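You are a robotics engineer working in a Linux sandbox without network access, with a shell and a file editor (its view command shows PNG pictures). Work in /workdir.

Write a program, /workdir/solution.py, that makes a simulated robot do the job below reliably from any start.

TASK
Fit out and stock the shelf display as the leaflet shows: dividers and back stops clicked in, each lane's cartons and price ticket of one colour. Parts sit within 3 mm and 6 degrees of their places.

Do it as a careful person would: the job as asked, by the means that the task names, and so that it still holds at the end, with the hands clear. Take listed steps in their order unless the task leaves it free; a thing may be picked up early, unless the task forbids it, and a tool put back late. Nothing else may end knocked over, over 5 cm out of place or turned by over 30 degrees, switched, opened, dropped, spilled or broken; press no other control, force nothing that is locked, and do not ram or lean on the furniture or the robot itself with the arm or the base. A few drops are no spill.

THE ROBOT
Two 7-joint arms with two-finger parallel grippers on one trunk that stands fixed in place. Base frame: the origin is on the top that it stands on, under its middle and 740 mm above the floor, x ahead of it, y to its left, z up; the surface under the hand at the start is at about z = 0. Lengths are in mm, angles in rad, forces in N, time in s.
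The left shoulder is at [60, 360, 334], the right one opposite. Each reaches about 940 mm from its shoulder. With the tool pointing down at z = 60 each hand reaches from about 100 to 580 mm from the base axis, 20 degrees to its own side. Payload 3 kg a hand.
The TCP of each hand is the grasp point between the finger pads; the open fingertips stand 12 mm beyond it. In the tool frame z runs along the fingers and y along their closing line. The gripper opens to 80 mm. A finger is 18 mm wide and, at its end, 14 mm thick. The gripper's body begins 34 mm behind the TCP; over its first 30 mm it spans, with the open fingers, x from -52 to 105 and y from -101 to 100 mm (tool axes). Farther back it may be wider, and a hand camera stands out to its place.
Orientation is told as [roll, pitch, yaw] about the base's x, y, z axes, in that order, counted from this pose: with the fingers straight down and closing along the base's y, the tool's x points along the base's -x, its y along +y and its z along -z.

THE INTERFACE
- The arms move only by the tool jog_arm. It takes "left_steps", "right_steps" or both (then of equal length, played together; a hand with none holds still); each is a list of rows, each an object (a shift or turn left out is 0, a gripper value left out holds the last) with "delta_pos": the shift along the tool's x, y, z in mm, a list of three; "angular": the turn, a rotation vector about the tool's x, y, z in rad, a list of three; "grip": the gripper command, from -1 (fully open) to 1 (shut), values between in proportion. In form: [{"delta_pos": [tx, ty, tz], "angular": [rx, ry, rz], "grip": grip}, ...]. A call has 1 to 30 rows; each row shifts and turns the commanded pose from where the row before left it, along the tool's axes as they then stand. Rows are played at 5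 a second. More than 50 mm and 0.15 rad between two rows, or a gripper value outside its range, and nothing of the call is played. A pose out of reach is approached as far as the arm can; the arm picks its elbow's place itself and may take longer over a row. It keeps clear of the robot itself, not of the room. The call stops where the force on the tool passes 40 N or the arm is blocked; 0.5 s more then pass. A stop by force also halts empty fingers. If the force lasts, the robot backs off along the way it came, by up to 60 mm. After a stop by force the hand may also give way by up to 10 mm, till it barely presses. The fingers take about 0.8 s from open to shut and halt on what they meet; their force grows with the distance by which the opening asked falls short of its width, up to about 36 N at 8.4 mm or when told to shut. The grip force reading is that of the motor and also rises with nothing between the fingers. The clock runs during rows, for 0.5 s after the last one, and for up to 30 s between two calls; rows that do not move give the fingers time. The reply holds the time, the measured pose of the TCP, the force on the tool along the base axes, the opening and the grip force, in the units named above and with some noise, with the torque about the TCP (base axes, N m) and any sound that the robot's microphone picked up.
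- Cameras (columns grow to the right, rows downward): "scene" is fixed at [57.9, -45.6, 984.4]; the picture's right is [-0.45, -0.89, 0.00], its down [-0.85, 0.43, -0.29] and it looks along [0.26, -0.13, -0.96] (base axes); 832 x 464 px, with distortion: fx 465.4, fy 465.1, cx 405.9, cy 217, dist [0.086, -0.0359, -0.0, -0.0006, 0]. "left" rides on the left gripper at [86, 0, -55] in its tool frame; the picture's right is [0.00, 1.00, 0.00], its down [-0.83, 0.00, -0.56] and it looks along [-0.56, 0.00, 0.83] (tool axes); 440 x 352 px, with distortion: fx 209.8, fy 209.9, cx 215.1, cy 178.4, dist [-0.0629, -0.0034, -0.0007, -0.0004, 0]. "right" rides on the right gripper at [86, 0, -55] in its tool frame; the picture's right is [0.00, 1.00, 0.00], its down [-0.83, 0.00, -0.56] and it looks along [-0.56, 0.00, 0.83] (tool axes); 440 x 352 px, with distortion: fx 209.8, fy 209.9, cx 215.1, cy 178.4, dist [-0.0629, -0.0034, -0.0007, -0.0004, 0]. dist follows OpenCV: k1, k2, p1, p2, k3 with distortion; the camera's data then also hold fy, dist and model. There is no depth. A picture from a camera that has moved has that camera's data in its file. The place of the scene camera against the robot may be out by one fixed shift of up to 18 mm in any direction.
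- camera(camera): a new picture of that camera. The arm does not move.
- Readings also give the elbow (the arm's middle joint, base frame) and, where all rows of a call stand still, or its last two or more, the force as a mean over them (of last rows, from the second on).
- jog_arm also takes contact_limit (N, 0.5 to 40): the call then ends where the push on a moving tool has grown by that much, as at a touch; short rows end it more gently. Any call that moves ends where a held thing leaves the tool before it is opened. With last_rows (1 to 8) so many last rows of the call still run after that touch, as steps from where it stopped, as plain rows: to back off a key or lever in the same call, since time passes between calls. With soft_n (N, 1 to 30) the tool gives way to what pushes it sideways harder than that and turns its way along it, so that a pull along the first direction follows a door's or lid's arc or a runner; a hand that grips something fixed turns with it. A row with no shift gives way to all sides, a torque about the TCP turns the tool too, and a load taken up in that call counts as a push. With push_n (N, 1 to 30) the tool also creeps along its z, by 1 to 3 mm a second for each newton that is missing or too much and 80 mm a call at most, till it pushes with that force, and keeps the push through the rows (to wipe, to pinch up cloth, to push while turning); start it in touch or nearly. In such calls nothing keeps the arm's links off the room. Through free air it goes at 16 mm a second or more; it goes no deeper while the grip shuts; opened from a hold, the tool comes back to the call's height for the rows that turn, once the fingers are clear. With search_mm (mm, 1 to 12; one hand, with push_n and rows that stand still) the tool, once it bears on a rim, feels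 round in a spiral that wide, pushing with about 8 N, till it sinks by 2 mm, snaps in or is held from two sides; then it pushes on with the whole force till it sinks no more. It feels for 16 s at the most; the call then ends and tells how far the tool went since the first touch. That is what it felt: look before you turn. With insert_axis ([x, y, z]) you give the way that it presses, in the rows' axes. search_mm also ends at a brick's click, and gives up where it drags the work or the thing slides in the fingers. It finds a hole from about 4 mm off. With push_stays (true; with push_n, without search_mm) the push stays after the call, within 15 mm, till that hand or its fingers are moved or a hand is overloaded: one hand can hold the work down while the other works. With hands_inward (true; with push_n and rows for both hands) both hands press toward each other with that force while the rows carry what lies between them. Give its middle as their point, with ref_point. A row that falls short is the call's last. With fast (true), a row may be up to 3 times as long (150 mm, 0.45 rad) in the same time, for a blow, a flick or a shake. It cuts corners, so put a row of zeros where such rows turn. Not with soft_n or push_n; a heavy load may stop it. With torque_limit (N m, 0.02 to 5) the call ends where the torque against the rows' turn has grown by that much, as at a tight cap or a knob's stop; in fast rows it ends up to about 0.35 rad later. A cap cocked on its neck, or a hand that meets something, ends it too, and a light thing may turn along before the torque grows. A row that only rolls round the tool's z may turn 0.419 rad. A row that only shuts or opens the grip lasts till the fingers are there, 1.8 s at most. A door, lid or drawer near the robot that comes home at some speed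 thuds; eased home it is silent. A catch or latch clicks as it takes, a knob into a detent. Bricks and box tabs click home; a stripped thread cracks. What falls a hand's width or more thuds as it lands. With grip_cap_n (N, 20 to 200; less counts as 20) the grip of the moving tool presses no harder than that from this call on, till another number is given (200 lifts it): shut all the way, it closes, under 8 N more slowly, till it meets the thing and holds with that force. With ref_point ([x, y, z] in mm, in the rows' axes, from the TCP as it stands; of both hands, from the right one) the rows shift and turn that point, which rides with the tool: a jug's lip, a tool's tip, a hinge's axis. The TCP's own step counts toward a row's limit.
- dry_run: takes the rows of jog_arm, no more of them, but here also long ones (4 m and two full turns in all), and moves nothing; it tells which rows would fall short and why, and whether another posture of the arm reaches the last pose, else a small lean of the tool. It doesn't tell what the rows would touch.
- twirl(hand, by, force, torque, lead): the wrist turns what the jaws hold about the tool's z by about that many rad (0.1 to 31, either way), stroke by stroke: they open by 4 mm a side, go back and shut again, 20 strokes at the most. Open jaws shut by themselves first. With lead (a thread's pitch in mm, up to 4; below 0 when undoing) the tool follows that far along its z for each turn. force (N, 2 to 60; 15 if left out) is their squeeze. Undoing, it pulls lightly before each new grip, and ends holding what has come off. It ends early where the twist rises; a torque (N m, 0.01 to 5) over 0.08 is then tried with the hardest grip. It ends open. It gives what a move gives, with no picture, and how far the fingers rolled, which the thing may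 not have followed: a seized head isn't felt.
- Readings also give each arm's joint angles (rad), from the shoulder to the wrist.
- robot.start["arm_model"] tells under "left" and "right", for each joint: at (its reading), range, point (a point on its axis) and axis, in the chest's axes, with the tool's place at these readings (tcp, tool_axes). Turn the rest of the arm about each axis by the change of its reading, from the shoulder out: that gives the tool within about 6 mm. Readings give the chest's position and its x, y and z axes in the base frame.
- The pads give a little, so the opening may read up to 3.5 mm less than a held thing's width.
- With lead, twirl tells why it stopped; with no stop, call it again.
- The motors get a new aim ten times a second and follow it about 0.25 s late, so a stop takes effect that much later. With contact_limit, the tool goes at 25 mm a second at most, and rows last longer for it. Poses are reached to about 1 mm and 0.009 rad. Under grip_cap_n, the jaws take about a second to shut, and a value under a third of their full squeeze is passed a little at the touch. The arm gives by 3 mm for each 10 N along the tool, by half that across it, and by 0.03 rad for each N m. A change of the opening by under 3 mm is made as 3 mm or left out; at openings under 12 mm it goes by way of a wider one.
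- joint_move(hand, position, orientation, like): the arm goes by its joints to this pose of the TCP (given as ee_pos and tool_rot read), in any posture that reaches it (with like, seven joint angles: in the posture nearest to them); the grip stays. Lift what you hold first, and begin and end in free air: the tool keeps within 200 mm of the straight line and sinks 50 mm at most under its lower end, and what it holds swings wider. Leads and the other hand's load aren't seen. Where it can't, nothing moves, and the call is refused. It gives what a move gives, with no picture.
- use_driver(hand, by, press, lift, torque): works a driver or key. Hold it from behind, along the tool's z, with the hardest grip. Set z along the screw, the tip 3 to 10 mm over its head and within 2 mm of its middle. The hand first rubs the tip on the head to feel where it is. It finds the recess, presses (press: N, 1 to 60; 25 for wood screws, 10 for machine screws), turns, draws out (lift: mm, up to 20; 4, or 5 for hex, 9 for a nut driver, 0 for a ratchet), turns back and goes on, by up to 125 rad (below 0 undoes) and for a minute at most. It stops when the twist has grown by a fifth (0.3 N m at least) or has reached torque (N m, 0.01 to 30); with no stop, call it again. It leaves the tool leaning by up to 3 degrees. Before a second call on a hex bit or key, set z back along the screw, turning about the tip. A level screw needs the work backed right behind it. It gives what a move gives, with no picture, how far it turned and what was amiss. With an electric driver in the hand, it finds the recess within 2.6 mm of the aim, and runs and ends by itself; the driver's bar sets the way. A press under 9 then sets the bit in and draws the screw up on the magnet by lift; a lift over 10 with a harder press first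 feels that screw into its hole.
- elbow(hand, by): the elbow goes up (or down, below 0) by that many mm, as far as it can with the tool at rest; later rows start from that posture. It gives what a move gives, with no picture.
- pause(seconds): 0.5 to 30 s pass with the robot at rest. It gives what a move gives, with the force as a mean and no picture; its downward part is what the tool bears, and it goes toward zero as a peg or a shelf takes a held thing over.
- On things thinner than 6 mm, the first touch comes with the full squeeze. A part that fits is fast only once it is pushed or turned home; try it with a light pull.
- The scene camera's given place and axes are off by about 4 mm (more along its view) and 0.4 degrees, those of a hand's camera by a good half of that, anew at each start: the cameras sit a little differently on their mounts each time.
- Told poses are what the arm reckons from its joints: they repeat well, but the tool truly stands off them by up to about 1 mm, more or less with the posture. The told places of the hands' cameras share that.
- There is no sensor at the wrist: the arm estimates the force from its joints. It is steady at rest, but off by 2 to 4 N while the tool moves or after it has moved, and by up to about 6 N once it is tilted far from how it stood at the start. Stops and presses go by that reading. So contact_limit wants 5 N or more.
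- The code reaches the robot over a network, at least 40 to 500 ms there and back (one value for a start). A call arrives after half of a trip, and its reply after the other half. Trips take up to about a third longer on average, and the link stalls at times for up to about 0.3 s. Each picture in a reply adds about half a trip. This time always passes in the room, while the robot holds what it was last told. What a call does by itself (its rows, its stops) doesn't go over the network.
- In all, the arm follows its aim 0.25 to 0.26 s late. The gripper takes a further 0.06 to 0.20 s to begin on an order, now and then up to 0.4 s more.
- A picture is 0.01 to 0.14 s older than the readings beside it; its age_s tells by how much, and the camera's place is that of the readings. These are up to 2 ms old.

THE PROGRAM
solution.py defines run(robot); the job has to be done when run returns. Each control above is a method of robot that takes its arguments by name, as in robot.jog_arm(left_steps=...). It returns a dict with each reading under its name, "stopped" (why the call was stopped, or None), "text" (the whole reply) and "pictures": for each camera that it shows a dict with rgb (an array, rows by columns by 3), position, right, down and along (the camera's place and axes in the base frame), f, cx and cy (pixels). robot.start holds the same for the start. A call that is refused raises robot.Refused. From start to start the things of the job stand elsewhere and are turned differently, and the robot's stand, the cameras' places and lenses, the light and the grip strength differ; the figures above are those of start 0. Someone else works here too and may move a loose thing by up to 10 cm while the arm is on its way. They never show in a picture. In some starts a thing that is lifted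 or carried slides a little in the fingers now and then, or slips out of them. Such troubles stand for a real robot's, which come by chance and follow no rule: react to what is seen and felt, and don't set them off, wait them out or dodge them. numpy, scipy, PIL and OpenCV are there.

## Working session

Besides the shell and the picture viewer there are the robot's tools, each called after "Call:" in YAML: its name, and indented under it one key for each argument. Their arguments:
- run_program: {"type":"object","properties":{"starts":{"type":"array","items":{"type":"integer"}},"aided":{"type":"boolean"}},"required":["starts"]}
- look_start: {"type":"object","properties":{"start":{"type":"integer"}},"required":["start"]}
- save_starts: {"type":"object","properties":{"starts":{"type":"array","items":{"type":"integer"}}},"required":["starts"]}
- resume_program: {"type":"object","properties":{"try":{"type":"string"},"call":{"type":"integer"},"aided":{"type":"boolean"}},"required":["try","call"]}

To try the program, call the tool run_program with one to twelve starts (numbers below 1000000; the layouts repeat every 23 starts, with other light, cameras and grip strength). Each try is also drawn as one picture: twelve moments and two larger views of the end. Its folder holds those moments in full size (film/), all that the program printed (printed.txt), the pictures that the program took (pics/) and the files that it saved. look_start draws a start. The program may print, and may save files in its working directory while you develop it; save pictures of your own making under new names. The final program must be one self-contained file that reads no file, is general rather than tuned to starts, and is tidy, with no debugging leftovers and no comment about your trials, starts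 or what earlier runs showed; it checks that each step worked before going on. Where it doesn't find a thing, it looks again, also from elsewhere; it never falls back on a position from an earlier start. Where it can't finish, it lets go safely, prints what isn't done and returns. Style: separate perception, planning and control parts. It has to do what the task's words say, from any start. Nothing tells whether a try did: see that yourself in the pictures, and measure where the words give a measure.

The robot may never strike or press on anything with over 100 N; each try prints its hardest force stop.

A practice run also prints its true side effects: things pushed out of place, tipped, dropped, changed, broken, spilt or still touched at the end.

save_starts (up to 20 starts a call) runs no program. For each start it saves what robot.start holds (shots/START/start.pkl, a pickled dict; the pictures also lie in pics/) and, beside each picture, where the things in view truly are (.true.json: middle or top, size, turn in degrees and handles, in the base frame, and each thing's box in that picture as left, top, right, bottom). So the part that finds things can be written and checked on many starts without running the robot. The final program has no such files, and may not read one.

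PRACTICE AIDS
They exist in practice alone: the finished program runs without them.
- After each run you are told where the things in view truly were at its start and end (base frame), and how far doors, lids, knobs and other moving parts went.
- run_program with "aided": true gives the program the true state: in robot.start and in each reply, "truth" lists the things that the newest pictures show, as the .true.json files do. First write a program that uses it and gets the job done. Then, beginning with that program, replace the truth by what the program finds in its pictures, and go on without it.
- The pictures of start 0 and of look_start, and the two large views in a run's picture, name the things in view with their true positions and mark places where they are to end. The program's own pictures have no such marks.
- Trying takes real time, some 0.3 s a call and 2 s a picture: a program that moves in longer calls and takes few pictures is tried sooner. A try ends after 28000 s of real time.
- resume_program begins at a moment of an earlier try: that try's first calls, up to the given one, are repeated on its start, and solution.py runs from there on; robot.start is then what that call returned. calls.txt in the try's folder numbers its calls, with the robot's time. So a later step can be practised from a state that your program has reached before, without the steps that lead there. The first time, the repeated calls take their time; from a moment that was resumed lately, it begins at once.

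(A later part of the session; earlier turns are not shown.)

```bash
cd /workdir; cat > /tmp/m.py <<'E'
exec(open('/workdir/dev/load.py').read())
g,V=viewsof(18,ncal=2); W=layout(0); out=[]
for i,v in enumerate(V): print(i,v.tag,v.hand[0],v.eye.round(),end='; ')
def crop(v,c,r,sz=400):
    px=v.pixels(c+grid_of([-r,r],[-r,r],[0.])); m=px.mean(0); R=np.abs(px-m).max()
    im=cv2.getRectSubPix(v.rgb,(int(2*R),int(2*R)),tuple(map(float,m))); return (np.clip(cv2.resize(im,(sz,sz),interpolation=cv2.INTER_CUBIC)[::-1,::-1]/255*1.6,0,1)**.8*255).astype(np.uint8)
for tag,pts in (('fence',[apply(W.tray,(x,0,12)) for x in (-75,0,75)]),('ticket',[apply(W.tray,(x,y,12)) for x in (-75,0,75) for y in (0,-48)]),('divider',[apply(W.rack,(x,y,12)) for x in (-69,-23,23,69) for y in (-52,52)])):
    c=[(np.linalg.norm(v.eye-p),i,k) for i,v in enumerate(V) if v.tag==tag for k,p in enumerate(pts) if v.shows(p[None],border=25)[0]]
    for d,i,k in sorted(c)[:4]: im=crop(V[i],pts[k],22,300); cv2.putText(im,f'{tag} {i} {k} {d:.0f}',(2,14),0,.5,(255,255,0),1); out.append(im)
save(out,4)
E
python3 /tmp/m.py
```

```text
0  l [ 527. -106.  305.]; 1  r [ 259. -436.  400.]; 2 divider l [208.  65. 270.]; 3 divider l [209.  66. 137.]; 4 divider l [209.  66. 106.]; 5 divider l [209.  65. 271.]; 6 divider l [285. -95. 271.]; 7 divider l [286. -94. 128.]; 8 divider l [285. -95. 104.]; 9 divider l [285. -96. 258.]; 10 divider l [239. 105. 290.]; 11 divider l [238. 105. 157.]; 12 divider l [239. 105. 126.]; 13 divider l [239. 104. 291.]; 14 divider l [200. -52. 290.]; 15 divider l [ 221. -118.  146.]; 16 divider l [ 221. -117.  124.]; 17 divider l [201. -49. 277.]; 18 back stop l [ 314. -243.  280.]; 19 back stop l [ 314. -244.  145.]; 20 back stop l [ 313. -244.  115.]; 21 back stop l [ 313. -244.  280.];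 22 back stop l [ 341. -189.  280.]; 23 back stop l [ 341. -189.  131.]; 24 back stop l [ 341. -189.  119.]; 25 back stop l [ 342. -190.  267.]; 26 fence l [ 265. -243.  261.]; 27 fence l [ 266. -243.  126.]; 28 fence l [ 265. -243.   98.]; 29 fence l [ 263. -243.  262.]; 30 fence l [ 336. -104.  261.]; 31 fence l [ 336. -104.  118.]; 32 fence l [ 335. -103.   97.]; 33 fence l [ 335. -105.  258.]; 34 orange carton l [ 344. -234.  302.]; 35 orange carton l [ 345. -231.  160.]; 36 orange carton l [ 345. -232.  129.]; 37 orange carton l [ 344. -234.  302.]; 38 orange carton l [ 340. -166.  302.]; 39 orange carton l [ 340. -166.  148.]; 40 orange carton l [ 341. -165.  139.]; 41 orange carton l [ 341. -165.  302.]; 42 orange carton r [ 189. -563.  341.]; 43 orange carton r [ 189. -562.  205.]; 44 orange carton r [ 190. -562.  169.]; 45 orange carton r [ 190. -562.  342.]; 46 orange carton r [ 253. -143.  342.]; 47 orange carton r [ 253. -144.  188.]; 48 orange carton r [ 253. -142.  176.]; 49 orange carton r [ 253. -145.  341.]; 50 green ticket l [ 322. -329.  205.]; 51 green ticket l [ 322. -329.   69.]; 52 green ticket l [ 323. -329.   41.]; 53 green ticket l [ 323. -330.  205.]; 54 green ticket l [244.  22. 205.]; 55 green ticket l [245.  23.  59.]; 56 green ticket l [246.  23.  45.]; 57 green ticket l [245.  22. 202.]; 58 header l [470. 158. 343.]; 59 header l [470. 158. 213.]; 60 header l [470. 157. 179.]; 61 header l [470. 157. 343.]; 62 header l [ 346. -254.  342.]; 63 header l [ 346. -253.  209.]; 64 header l [ 346. -255.  197.]; 65 header l [ 345. -253.  338.]; 66 push l [229. -51. 256.]; 
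```

View /tmp/v.png

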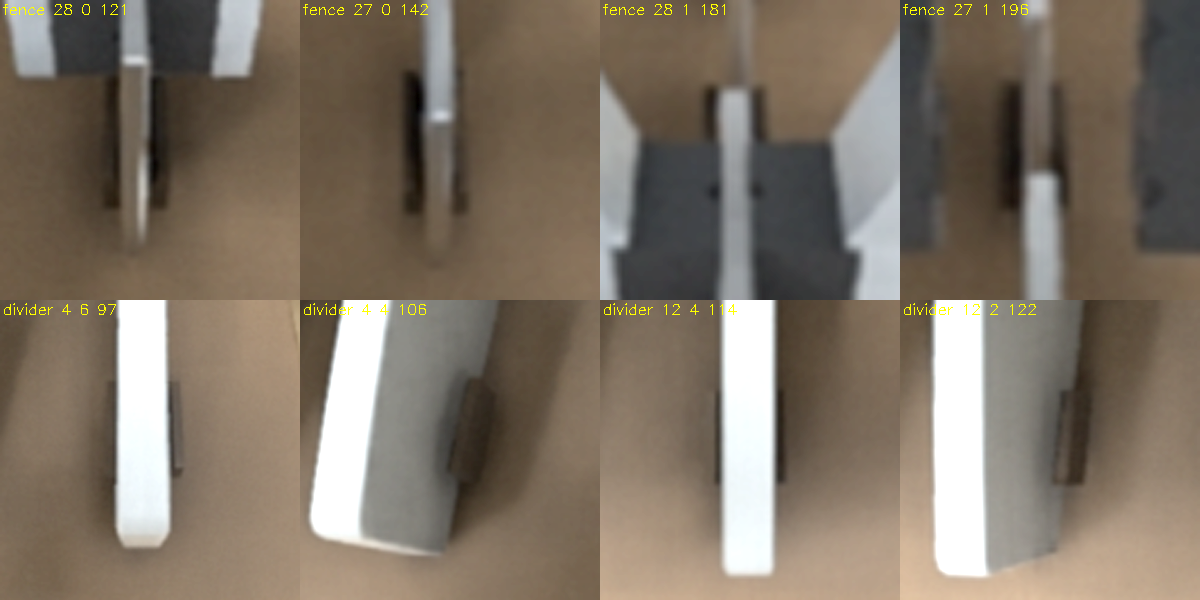

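```bash
cd /workdir && ls -la . src dev && wc -l src/*.py
```

```text
.:
total 120
drwxr-xr-x  8 agent agent  4096 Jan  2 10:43 .
drwxr-xr-x 22 root  root   4096 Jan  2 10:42 ..
drwxr-xr-x  3 agent agent  4096 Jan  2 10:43 dev
drwxr-xr-x  2 agent agent  4096 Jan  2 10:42 pics
drwxr-xr-x 45 agent agent  4096 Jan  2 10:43 runs
drwxr-xr-x 25 agent agent  4096 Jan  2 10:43 shots
-rw-r--r--  1 agent agent 89686 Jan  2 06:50 solution.py
drwxr-xr-x  2 agent agent  4096 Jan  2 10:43 src
drwxr-xr-x  3 agent agent  4096 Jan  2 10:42 start0

dev:
total 144
drwxr-xr-x 3 agent agent 4096 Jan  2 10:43 .
drwxr-xr-x 8 agent agent 4096 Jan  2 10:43 ..
-rw-r--r-- 1 agent agent 1910 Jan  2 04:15 cam.py
-rw-r--r-- 1 agent agent  265 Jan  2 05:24 embed.py
-rw-r--r-- 1 agent agent 1455 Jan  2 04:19 expA.py
-rw-r--r-- 1 agent agent 1438 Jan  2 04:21 expB.py
-rw-r--r-- 1 agent agent  682 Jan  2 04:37 expC.py
-rw-r--r-- 1 agent agent 1625 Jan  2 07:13 feas.py
-rw-r--r-- 1 agent agent 2825 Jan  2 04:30 fing.py
-rw-r--r-- 1 agent agent 7020 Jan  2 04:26 geo.pkl
-rw-r--r-- 1 agent agent 5289 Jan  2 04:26 geo.py
-rw-r--r-- 1 agent agent 1575 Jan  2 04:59 hook.py
-rw-r--r-- 1 agent agent  720 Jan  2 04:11 k0.py
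-rw-r--r-- 1 agent agent 2002 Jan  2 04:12 kin.py
drwxr-xr-x 2 agent agent 4096 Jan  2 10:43 lay
-rw-r--r-- 1 agent agent 3100 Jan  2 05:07 load.py
-rw-r--r-- 1 agent agent  907 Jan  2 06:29 map.py
-rw-r--r-- 1 agent agent 1623 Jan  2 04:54 mock.py
-rw-r--r-- 1 agent agent  833 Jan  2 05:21 p16.py
-rw-r--r-- 1 agent agent 4947 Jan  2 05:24 p17.py
-rw-r--r-- 1 agent agent 5790 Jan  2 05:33 p18.py
-rw-r--r-- 1 agent agent 2810 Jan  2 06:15 p19.py
-rw-r--r-- 1 agent agent  669 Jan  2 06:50 p20.py
-rw-r--r-- 1 agent agent 3586 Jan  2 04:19 probe2.py
-rw-r--r-- 1 agent agent 2241 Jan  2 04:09 probe_lib.py
-rw-r--r-- 1 agent agent 1858 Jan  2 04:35 survey0.py
-rw-r--r-- 1 agent agent  689 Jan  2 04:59 survey1.py
-rw-r--r-- 1 agent agent 1368 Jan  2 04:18 t1.py
-rw-r--r-- 1 agent agent  964 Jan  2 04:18 t2.py
-rw-r--r-- 1 agent agent  878 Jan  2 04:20 t3.py
-rw-r--r-- 1 agent agent  765 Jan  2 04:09 view.py
-rw-r--r-- 1 agent agent 1534 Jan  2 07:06 why.py

src:
total 124
drwxr-xr-x 2 agent agent  4096 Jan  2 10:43 .
drwxr-xr-x 8 agent agent  4096 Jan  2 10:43 ..
-rw-r--r-- 1 agent agent  6724 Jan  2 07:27 a_geometry.py
-rw-r--r-- 1 agent agent  7201 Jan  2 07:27 b_robot.py
-rw-r--r-- 1 agent agent 16441 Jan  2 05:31 c_edges.py
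-rw-r--r-- 1 agent agent  9239 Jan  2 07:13 d_models.py
-rw-r--r-- 1 agent agent 12229 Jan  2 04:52 e_finding.py
-rw-r--r-- 1 agent agent  6260 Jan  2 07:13 e_workplace.py
-rw-r--r-- 1 agent agent  7142 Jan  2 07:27 f_motion.py
-rw-r--r-- 1 agent agent  9821 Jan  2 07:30 g_grasps.py
-rw-r--r-- 1 agent agent  9936 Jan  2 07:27 g_routes.py
-rw-r--r-- 1 agent agent  5115 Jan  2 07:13 g_tasks.py
-rw-r--r-- 1 agent agent  3830 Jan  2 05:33 h_rig.py
-rw-r--r-- 1 agent agent  4070 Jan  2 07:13 i_arms.py
  198 src/a_geometry.py
  138 src/b_robot.py
  305 src/c_edges.py
  179 src/d_models.py
  227 src/e_finding.py
  129 src/e_workplace.py
  143 src/f_motion.py
  189 src/g_grasps.py
  202 src/g_routes.py
  102 src/g_tasks.py
   85 src/h_rig.py
   88 src/i_arms.py
 1985 total
```

```bash
cd /workdir && cat src/a_geometry.py src/b_robot.py
```

```text
import copy
import functools
import heapq
import itertools
from dataclasses import dataclass

import cv2
import numpy as np
from scipy.spatial.transform import Rotation

# =============================================================================
# GEOMETRY  (mm, rad; a pose is a 4 x 4 matrix)
# =============================================================================

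X, Y, Z = np.eye(3)
TOOL_DOWN = np.diag([-1.0, 1.0, -1.0])


def _plane_turn(angle, i, j):
    angle = np.asarray(angle, float)
    turn = np.zeros(angle.shape + (3, 3))
    turn[..., i, i] = turn[..., j, j] = np.cos(angle)
    turn[..., j, i] = np.sin(angle)
    turn[..., i, j] = -np.sin(angle)
    turn[..., 3 - i - j, 3 - i - j] = 1.0
    return turn


def rot_x(angle):
    return _plane_turn(angle, 1, 2)


def rot_y(angle):
    return _plane_turn(angle, 2, 0)


def rot_z(angle):
    return _plane_turn(angle, 0, 1)


def rot_of(vector):
    return cv2.Rodrigues(np.asarray(vector, float))[0]


def rotvec_of(turn):
    sine = axial(turn)
    angle = np.arctan2(np.linalg.norm(sine), (np.trace(turn) - 1) / 2)
    return unit(sine) * angle if angle < 3 else Rotation.from_matrix(turn).as_rotvec()


def axial(turn):
    """A turn's axis times the sine of its angle."""
    return (turn[..., (2, 0, 1), (1, 2, 0)] - turn[..., (1, 2, 0), (2, 0, 1)]) / 2


def pose(place=(0, 0, 0), turn=None):
    out = np.eye(4)
    out[:3, 3] = place
    if turn is not None:
        out[:3, :3] = turn
    return out


def flat_pose(x, y, yaw, z=0.0):
    return pose((x, y, z), rot_z(yaw))


def inverse(a):
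    return pose(-a[:3, :3].T @ a[:3, 3], a[:3, :3].T)


def shifted(a, shift):
    return pose(a[:3, 3] + shift, a[:3, :3])


def apply(a, points):
    return np.asarray(points, float) @ a[:3, :3].T + a[:3, 3]


def yaw_of(a):
    return np.arctan2(a[1, 0], a[0, 0])


def is_upright(a):
    return a[2, 2] > 0.9


def wrap(angle):
    return (angle + np.pi) % (2 * np.pi) - np.pi


def unit(vector):
    vector = np.asarray(vector, float)
    return vector / np.maximum(np.linalg.norm(vector, axis=-1, keepdims=True), 1e-12)


def apart(a, b):
    """Distance and angle between two poses."""
    return np.linalg.norm(a[:3, 3] - b[:3, 3]), np.linalg.norm(rotvec_of(a[:3, :3].T @ b[:3, :3]))


def between(a, b, share):
    turn = a[:3, :3] @ rot_of(share * rotvec_of(a[:3, :3].T @ b[:3, :3]))
    return pose(a[:3, 3] + share * (b[:3, 3] - a[:3, 3]), turn)


def spaced(poses, step):
    """The poses along a chain of straight lines, at most `step` mm and 0.1 rad apart."""
    chain = [poses[0]]
    for goal in poses[1:]:
        distance, angle = apart(chain[-1], goal)
        count = max(1, int(np.ceil(max(distance / step, angle / 0.1))))
        chain += [between(chain[-1], goal, (k + 1) / count) for k in range(count)]
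    return chain


def grid_of(*values):
    """All combinations of the values, one to a row."""
    return np.stack(np.meshgrid(*values, indexing="ij"), -1).reshape(-1, len(values))


CORNER_SIGNS = np.array(list(itertools.product((-1.0, 1.0), repeat=3)))


class Boxes:
    """A set of oriented boxes."""

    def __init__(self, middle=(), half=(), axes=None):
        self.middle = np.array(middle, float).reshape(-1, 3)
        self.half = np.array(half, float).reshape(-1, 3)
        self.axes = np.tile(np.eye(3), (len(self.middle), 1, 1)) if axes is None else np.array(axes, float)

    @staticmethod
    def spanning(*spans):
        """Boxes along the axes, each given as (x0, x1, y0, y1, z0, z1)."""
        spans = np.array(spans, float).reshape(-1, 3, 2)
        return Boxes(spans.mean(2), np.abs(spans[:, :, 1] - spans[:, :, 0]) / 2)

    @staticmethod
    def joined(sets):
        sets = [Boxes()] + list(sets)
        return Boxes(*(np.concatenate([getattr(s, key) for s in sets]) for key in ("middle", "half", "axes")))

    def __len__(self):
        return len(self.middle)

    def __add__(self, other):
        return Boxes.joined([self, other])

    def __getitem__(self, which):
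        return Boxes(self.middle[which], self.half[which], self.axes[which].reshape(-1, 3, 3))

    def at(self, where):
        return Boxes(apply(where, self.middle), self.half, where[:3, :3] @ self.axes)

    def grown(self, by):
        return Boxes(self.middle, self.half + by, self.axes)

    def corners(self):
        return (self.middle[:, None] + np.einsum("kij,kcj->kci", self.axes, self.half[:, None] * CORNER_SIGNS))

    def distance(self, points):
        """Signed distance of each point from each box: shape (..., boxes)."""
        points = np.asarray(points, np.float32)
        flat, offsets = points.reshape(-1, 3), np.einsum("ki,kij->jk", self.middle, self.axes).astype(np.float32)
        x, y, z = (np.abs(flat @ self.axes[:, :, k].T.astype(np.float32) - offsets[k]) - self.half[:, k].astype(np.float32)
                   for k in range(3))
        outside = np.sqrt(np.maximum(x, 0) ** 2 + np.maximum(y, 0) ** 2 + np.maximum(z, 0) ** 2)
        return (outside + np.minimum(np.maximum(np.maximum(x, y), z), 0)).reshape(points.shape[:-1] + (len(self),))

    def gap(self, other):
        """Least gap between two sets along their separating axes; below 0 where they overlap."""
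        if not len(self) or not len(other):
            return np.inf
        reach = other.distance(self.middle) - np.linalg.norm(self.half, axis=1)[:, None]
        i, j = np.nonzero(reach < 30.0)
        if not len(i):
            return reach.min()
        a, b = self.axes[i].transpose(0, 2, 1), other.axes[j].transpose(0, 2, 1)
        axes = np.concatenate([a, b, np.cross(a[:, :, None], b[:, None]).reshape(-1, 9, 3)], 1)
        length = np.linalg.norm(axes, axis=-1)
        axes = axes / np.maximum(length, 1e-6)[..., None]
        gaps = np.abs(axes @ (self.middle[i] - other.middle[j])[..., None])[..., 0]
        gaps -= (np.abs(axes @ self.axes[i]) * self.half[i][:, None]).sum(-1)
        gaps -= (np.abs(axes @ other.axes[j]) * other.half[j][:, None]).sum(-1)
        return min(np.where(length > 1e-3, gaps, -np.inf).max(1).min(), 30.0)

    def blocks(self, eye, points, slack=0.5):
        """Which of the points are hidden from the eye by a box."""
        if not len(self) or not len(points):
            return np.zeros(len(points), bool)
        start = np.einsum("ki,kij->kj", eye - self.middle, self.axes)
        ray = np.einsum("ni,kij->nkj", points - eye, self.axes)
        ray = np.where(np.abs(ray) < 1e-9, 1e-9, ray)
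        half = np.maximum(self.half - slack, 0.05)
        t0, t1 = (-half - start) / ray, (half - start) / ray
        enter, leave = np.minimum(t0, t1).max(-1), np.maximum(t0, t1).min(-1)
        return ((enter < leave) & (enter < 1) & (leave > 0)).any(1)


# =============================================================================
# THE ROBOT'S BODY: kinematics and shape
# =============================================================================

HANDS = ("left", "right")
SHOULDER = {"left": np.array([60.0, 360.0, 334.0]), "right": np.array([60.0, -360.0, 334.0])}
JOINT_SIGN = {"left": np.array([-1.0, 1, -1, 1, -1, 1, -1]), "right": np.ones(7)}
MIRROR = {"left": np.array([1.0, -1, 1]), "right": np.ones(3)}
JOINT_LOW = np.array([-2.862, -1.728, -2.862, 0.105, -2.862, -0.576, -3.648])
JOINT_HIGH = np.array([2.862, 1.728, 2.862, 3.037, 2.862, 2.7, 2.077])
UPPER_ARM = np.array([82.5, 0.0, 316.0])
FOREARM = np.array([-82.5, 0.0, 384.0])
WRIST_TO_TCP = np.array([-88.0, 0.0, 207.0])
FULL_OPENING = 80.0
FINGER_REACH = 12.0

# Spheres (x, y, z, radius) that wrap the right arm's links, in the frames of link_frames().
LINK_SPHERES = [
    [(0, 0, -300, 76), (0, 0, -240, 66), (-70, 30, -290, 72), (-70, -30, -290, 72)],
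    [(0, -74, 0, 58), (0, -30, -10, 60), (0, -30, -65, 58), (0, -8, -120, 58), (0, 0, -170, 58)],
    [(0, 74, 0, 58), (0, 30, 10, 60), (0, 30, 65, 58), (0, 8, 120, 58), (0, 0, 170, 58)],
    [(0, 0, 216, 58), (20, 10, 260, 58), (82, 60, 316, 54), (70, 20, 305, 56)],
    [(0, -20, 0, 56), (0, -60, 0, 54), (-45, -25, 35, 58), (-82, 0, 75, 58), (-82, 0, 120, 58)],
    [(0, 0, -220, 58), (0, 45, -180, 52), (0, 78, -135, 42), (0, 88, -95, 42), (0, 85, -50, 45), (0, 78, 0, 54)],
    [(0, 0, 0, 56), (-45, 0, 0, 54), (-88, 0, -42, 52), (-88, 0, 0, 50), (-88, 0, 40, 50)],
    [(0, 0, -130, 50), (0, 68, -125, 36), (0, -68, -125, 36)]
    + [(0, y, z, 38) for y in (-72, -24, 24, 72) for z in (-90, -60)]
    + [(55, 0, -95, 25), (86, 0, -62, 26), (0, 40, -12, 26), (0, -40, -12, 26)],
]
SPHERE_LINK = np.concatenate([[link] * len(spheres) for link, spheres in enumerate(LINK_SPHERES)])
SPHERES = np.concatenate(LINK_SPHERES).astype(float)
HAND_LINK = 7
TRUNK = (Boxes.spanning((-70, 80, -45, 45, 0, 110))
         + Boxes.spanning((-30, 30, -25, 25, 0, 1200)).at(pose((0, 0, 100), rot_y(-0.22))))

# The robot keeps its hands out of a drum round each arm's foot.
FOOT_ROOM = Boxes.joined(Boxes.spanning((-103, 103, -20, 20, 0, 150)).at(flat_pose(*SHOULDER[hand][:2], k * np.pi / 8))
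                         for hand in HANDS for k in range(8))

PALM = Boxes.spanning((-23, 23, -103, 103, -50, -34), (-31, 31, -103, 103, -112, -50), (-53, -30, -19, 19, -81, -43),
                      (74, 108, -14, 14, -81, -48), (28, 80, -8, 8, -100, -68), (-48, 48, -92, 92, -160, -112))


def finger_boxes(opening):
    inner = opening / 2
    return Boxes.spanning(*[(-half, half, side * (inner + near), side * (inner + far), *span) for side in (-1, 1)
                            for half, near, far, span in ((9, 0, 14, (-3, 12)), (9.5, 6, 18, (-9, -3)),
                                                          (10, 10, 24, (-16, -9)), (11, 4, 28, (-34, -16)))])


def hand_boxes(opening):
    return PALM + finger_boxes(opening)


def link_frames(hand, joints):
    """(origin, axes) of the foot and the seven links, for one posture or an array of them."""
    q = np.asarray(joints, float) * JOINT_SIGN[hand]
    shoulder = np.broadcast_to(SHOULDER[hand], q.shape[:-1] + (3,))
    r1 = rot_z(q[..., 0])
    r2 = r1 @ rot_y(q[..., 1])
    r3 = r2 @ rot_z(q[..., 2])
    r4 = r3 @ rot_y(q[..., 3])
    r5 = r4 @ rot_z(q[..., 4])
    r6 = r5 @ rot_y(q[..., 5])
    elbow = shoulder + r3 @ UPPER_ARM
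    wrist = elbow + r4 @ FOREARM
    return [(shoulder, rot_z(0 * q[..., 0])), (shoulder, r1), (shoulder, r2), (shoulder, r3), (elbow, r4),
            (wrist, r5), (wrist, r6), (wrist + r6 @ WRIST_TO_TCP, r6 @ rot_z(q[..., 6]))]


def tool_pose(hand, joints):
    return pose(*link_frames(hand, joints)[HAND_LINK])


def sphere_places(hand, joints, load=None):
    """Middles of the arm's spheres, followed by those of the load (given in the tool's frame)."""
    frames = link_frames(hand, joints)
    local = [SPHERES[SPHERE_LINK == link, :3] * MIRROR[hand] for link in range(len(frames))]
    if load is not None:
        local[HAND_LINK] = np.vstack([local[HAND_LINK], load[:, :3]])
    return np.concatenate([origin[..., None, :] + points @ np.swapaxes(axes, -1, -2)
                           for (origin, axes), points in zip(frames, local)], -2)


def postures(hand, tool, count=72, margin=0.06):
    """All postures that reach the tool pose, sampled along the last joint."""
    sign = JOINT_SIGN[hand]
    q7 = np.linspace(JOINT_LOW[6] + margin + 1e-6, JOINT_HIGH[6] - margin - 1e-6, count) * sign[6]
    r6 = tool[:3, :3] @ rot_z(-q7)
    wrist = tool[:3, 3] - SHOULDER[hand] - r6 @ WRIST_TO_TCP
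    upper, fore = np.linalg.norm(UPPER_ARM), np.linalg.norm(FOREARM)
    cosine = ((wrist ** 2).sum(1) - upper ** 2 - fore ** 2) / (2 * upper * fore)
    q4 = np.arccos(np.clip(cosine, -1, 1)) + np.arcsin(UPPER_ARM[0] / upper) - np.arcsin(FOREARM[0] / fore)
    from_forearm = -(FOREARM + rot_y(-q4) @ UPPER_ARM)
    from_wrist = -np.einsum("nji,nj->ni", r6, wrist)
    ratio = from_forearm[:, 2] / np.hypot(from_wrist[:, 0], from_wrist[:, 2])
    possible = (cosine < 0.985) & (np.abs(ratio) < 1)
    found = []
    for wrist_side in (1, -1):
        q6 = wrap(wrist_side * np.arccos(np.clip(ratio, -1, 1)) - np.arctan2(from_wrist[:, 0], from_wrist[:, 2]))
        turned = np.einsum("nij,nj->ni", rot_y(q6), from_wrist)
        q5 = wrap(np.arctan2(from_forearm[:, 1], from_forearm[:, 0]) - np.arctan2(turned[:, 1], turned[:, 0]))
        r3 = r6 @ rot_y(-q6) @ rot_z(-q5) @ rot_y(-q4)
        for side in (1, -1):
            q1 = np.arctan2(side * r3[:, 1, 2], side * r3[:, 0, 2])
            q2 = side * np.arccos(np.clip(r3[:, 2, 2], -1, 1))
            q3 = np.arctan2(side * r3[:, 2, 1], -side * r3[:, 2, 0])
            q = np.stack([q1, q2, q3, q4, q5, q6, q7], 1) * sign
            found.append(q[possible & (limit_margin(q) >= margin)])
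    return np.vstack(found)


def limit_margin(joints):
    return np.minimum(joints - JOINT_LOW, JOINT_HIGH - joints).min(-1)


def jacobian(hand, frames):
    """Tool shift (in units of 300 mm) and turn for each joint's turn: shape (..., 6, 7)."""
    levers = np.stack([frames[HAND_LINK][0] - origin for origin, _ in frames[1:]], -1) / 300.0
    axes = np.stack([axes[..., :, 1 if k % 2 else 2] for k, (_, axes) in enumerate(frames[1:])], -1) * JOINT_SIGN[hand]
    return np.concatenate([np.cross(axes, levers, axis=-2), axes], -2)


def follow(hand, joints, tool, rounds=6):
    """The postures that reach a nearby tool pose with the least change, and whether they do."""
    joints = np.array(joints, float)
    for _ in range(rounds + 1):
        frames = link_frames(hand, joints)
        place, axes = frames[HAND_LINK]
        error = np.concatenate([(tool[:3, 3] - place) / 300.0, axial(tool[:3, :3] @ np.swapaxes(axes, -1, -2))], -1)
        if np.abs(error).max() < 1e-3:
            break
        jac = jacobian(hand, frames)
        square = jac @ np.swapaxes(jac, -1, -2) + 1e-4 * np.eye(6)
        joints += np.clip((np.swapaxes(jac, -1, -2) @ np.linalg.solve(square, error[..., None]))[..., 0], -0.4, 0.4)
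    return joints, np.abs(error).max(-1) < 3e-3
```

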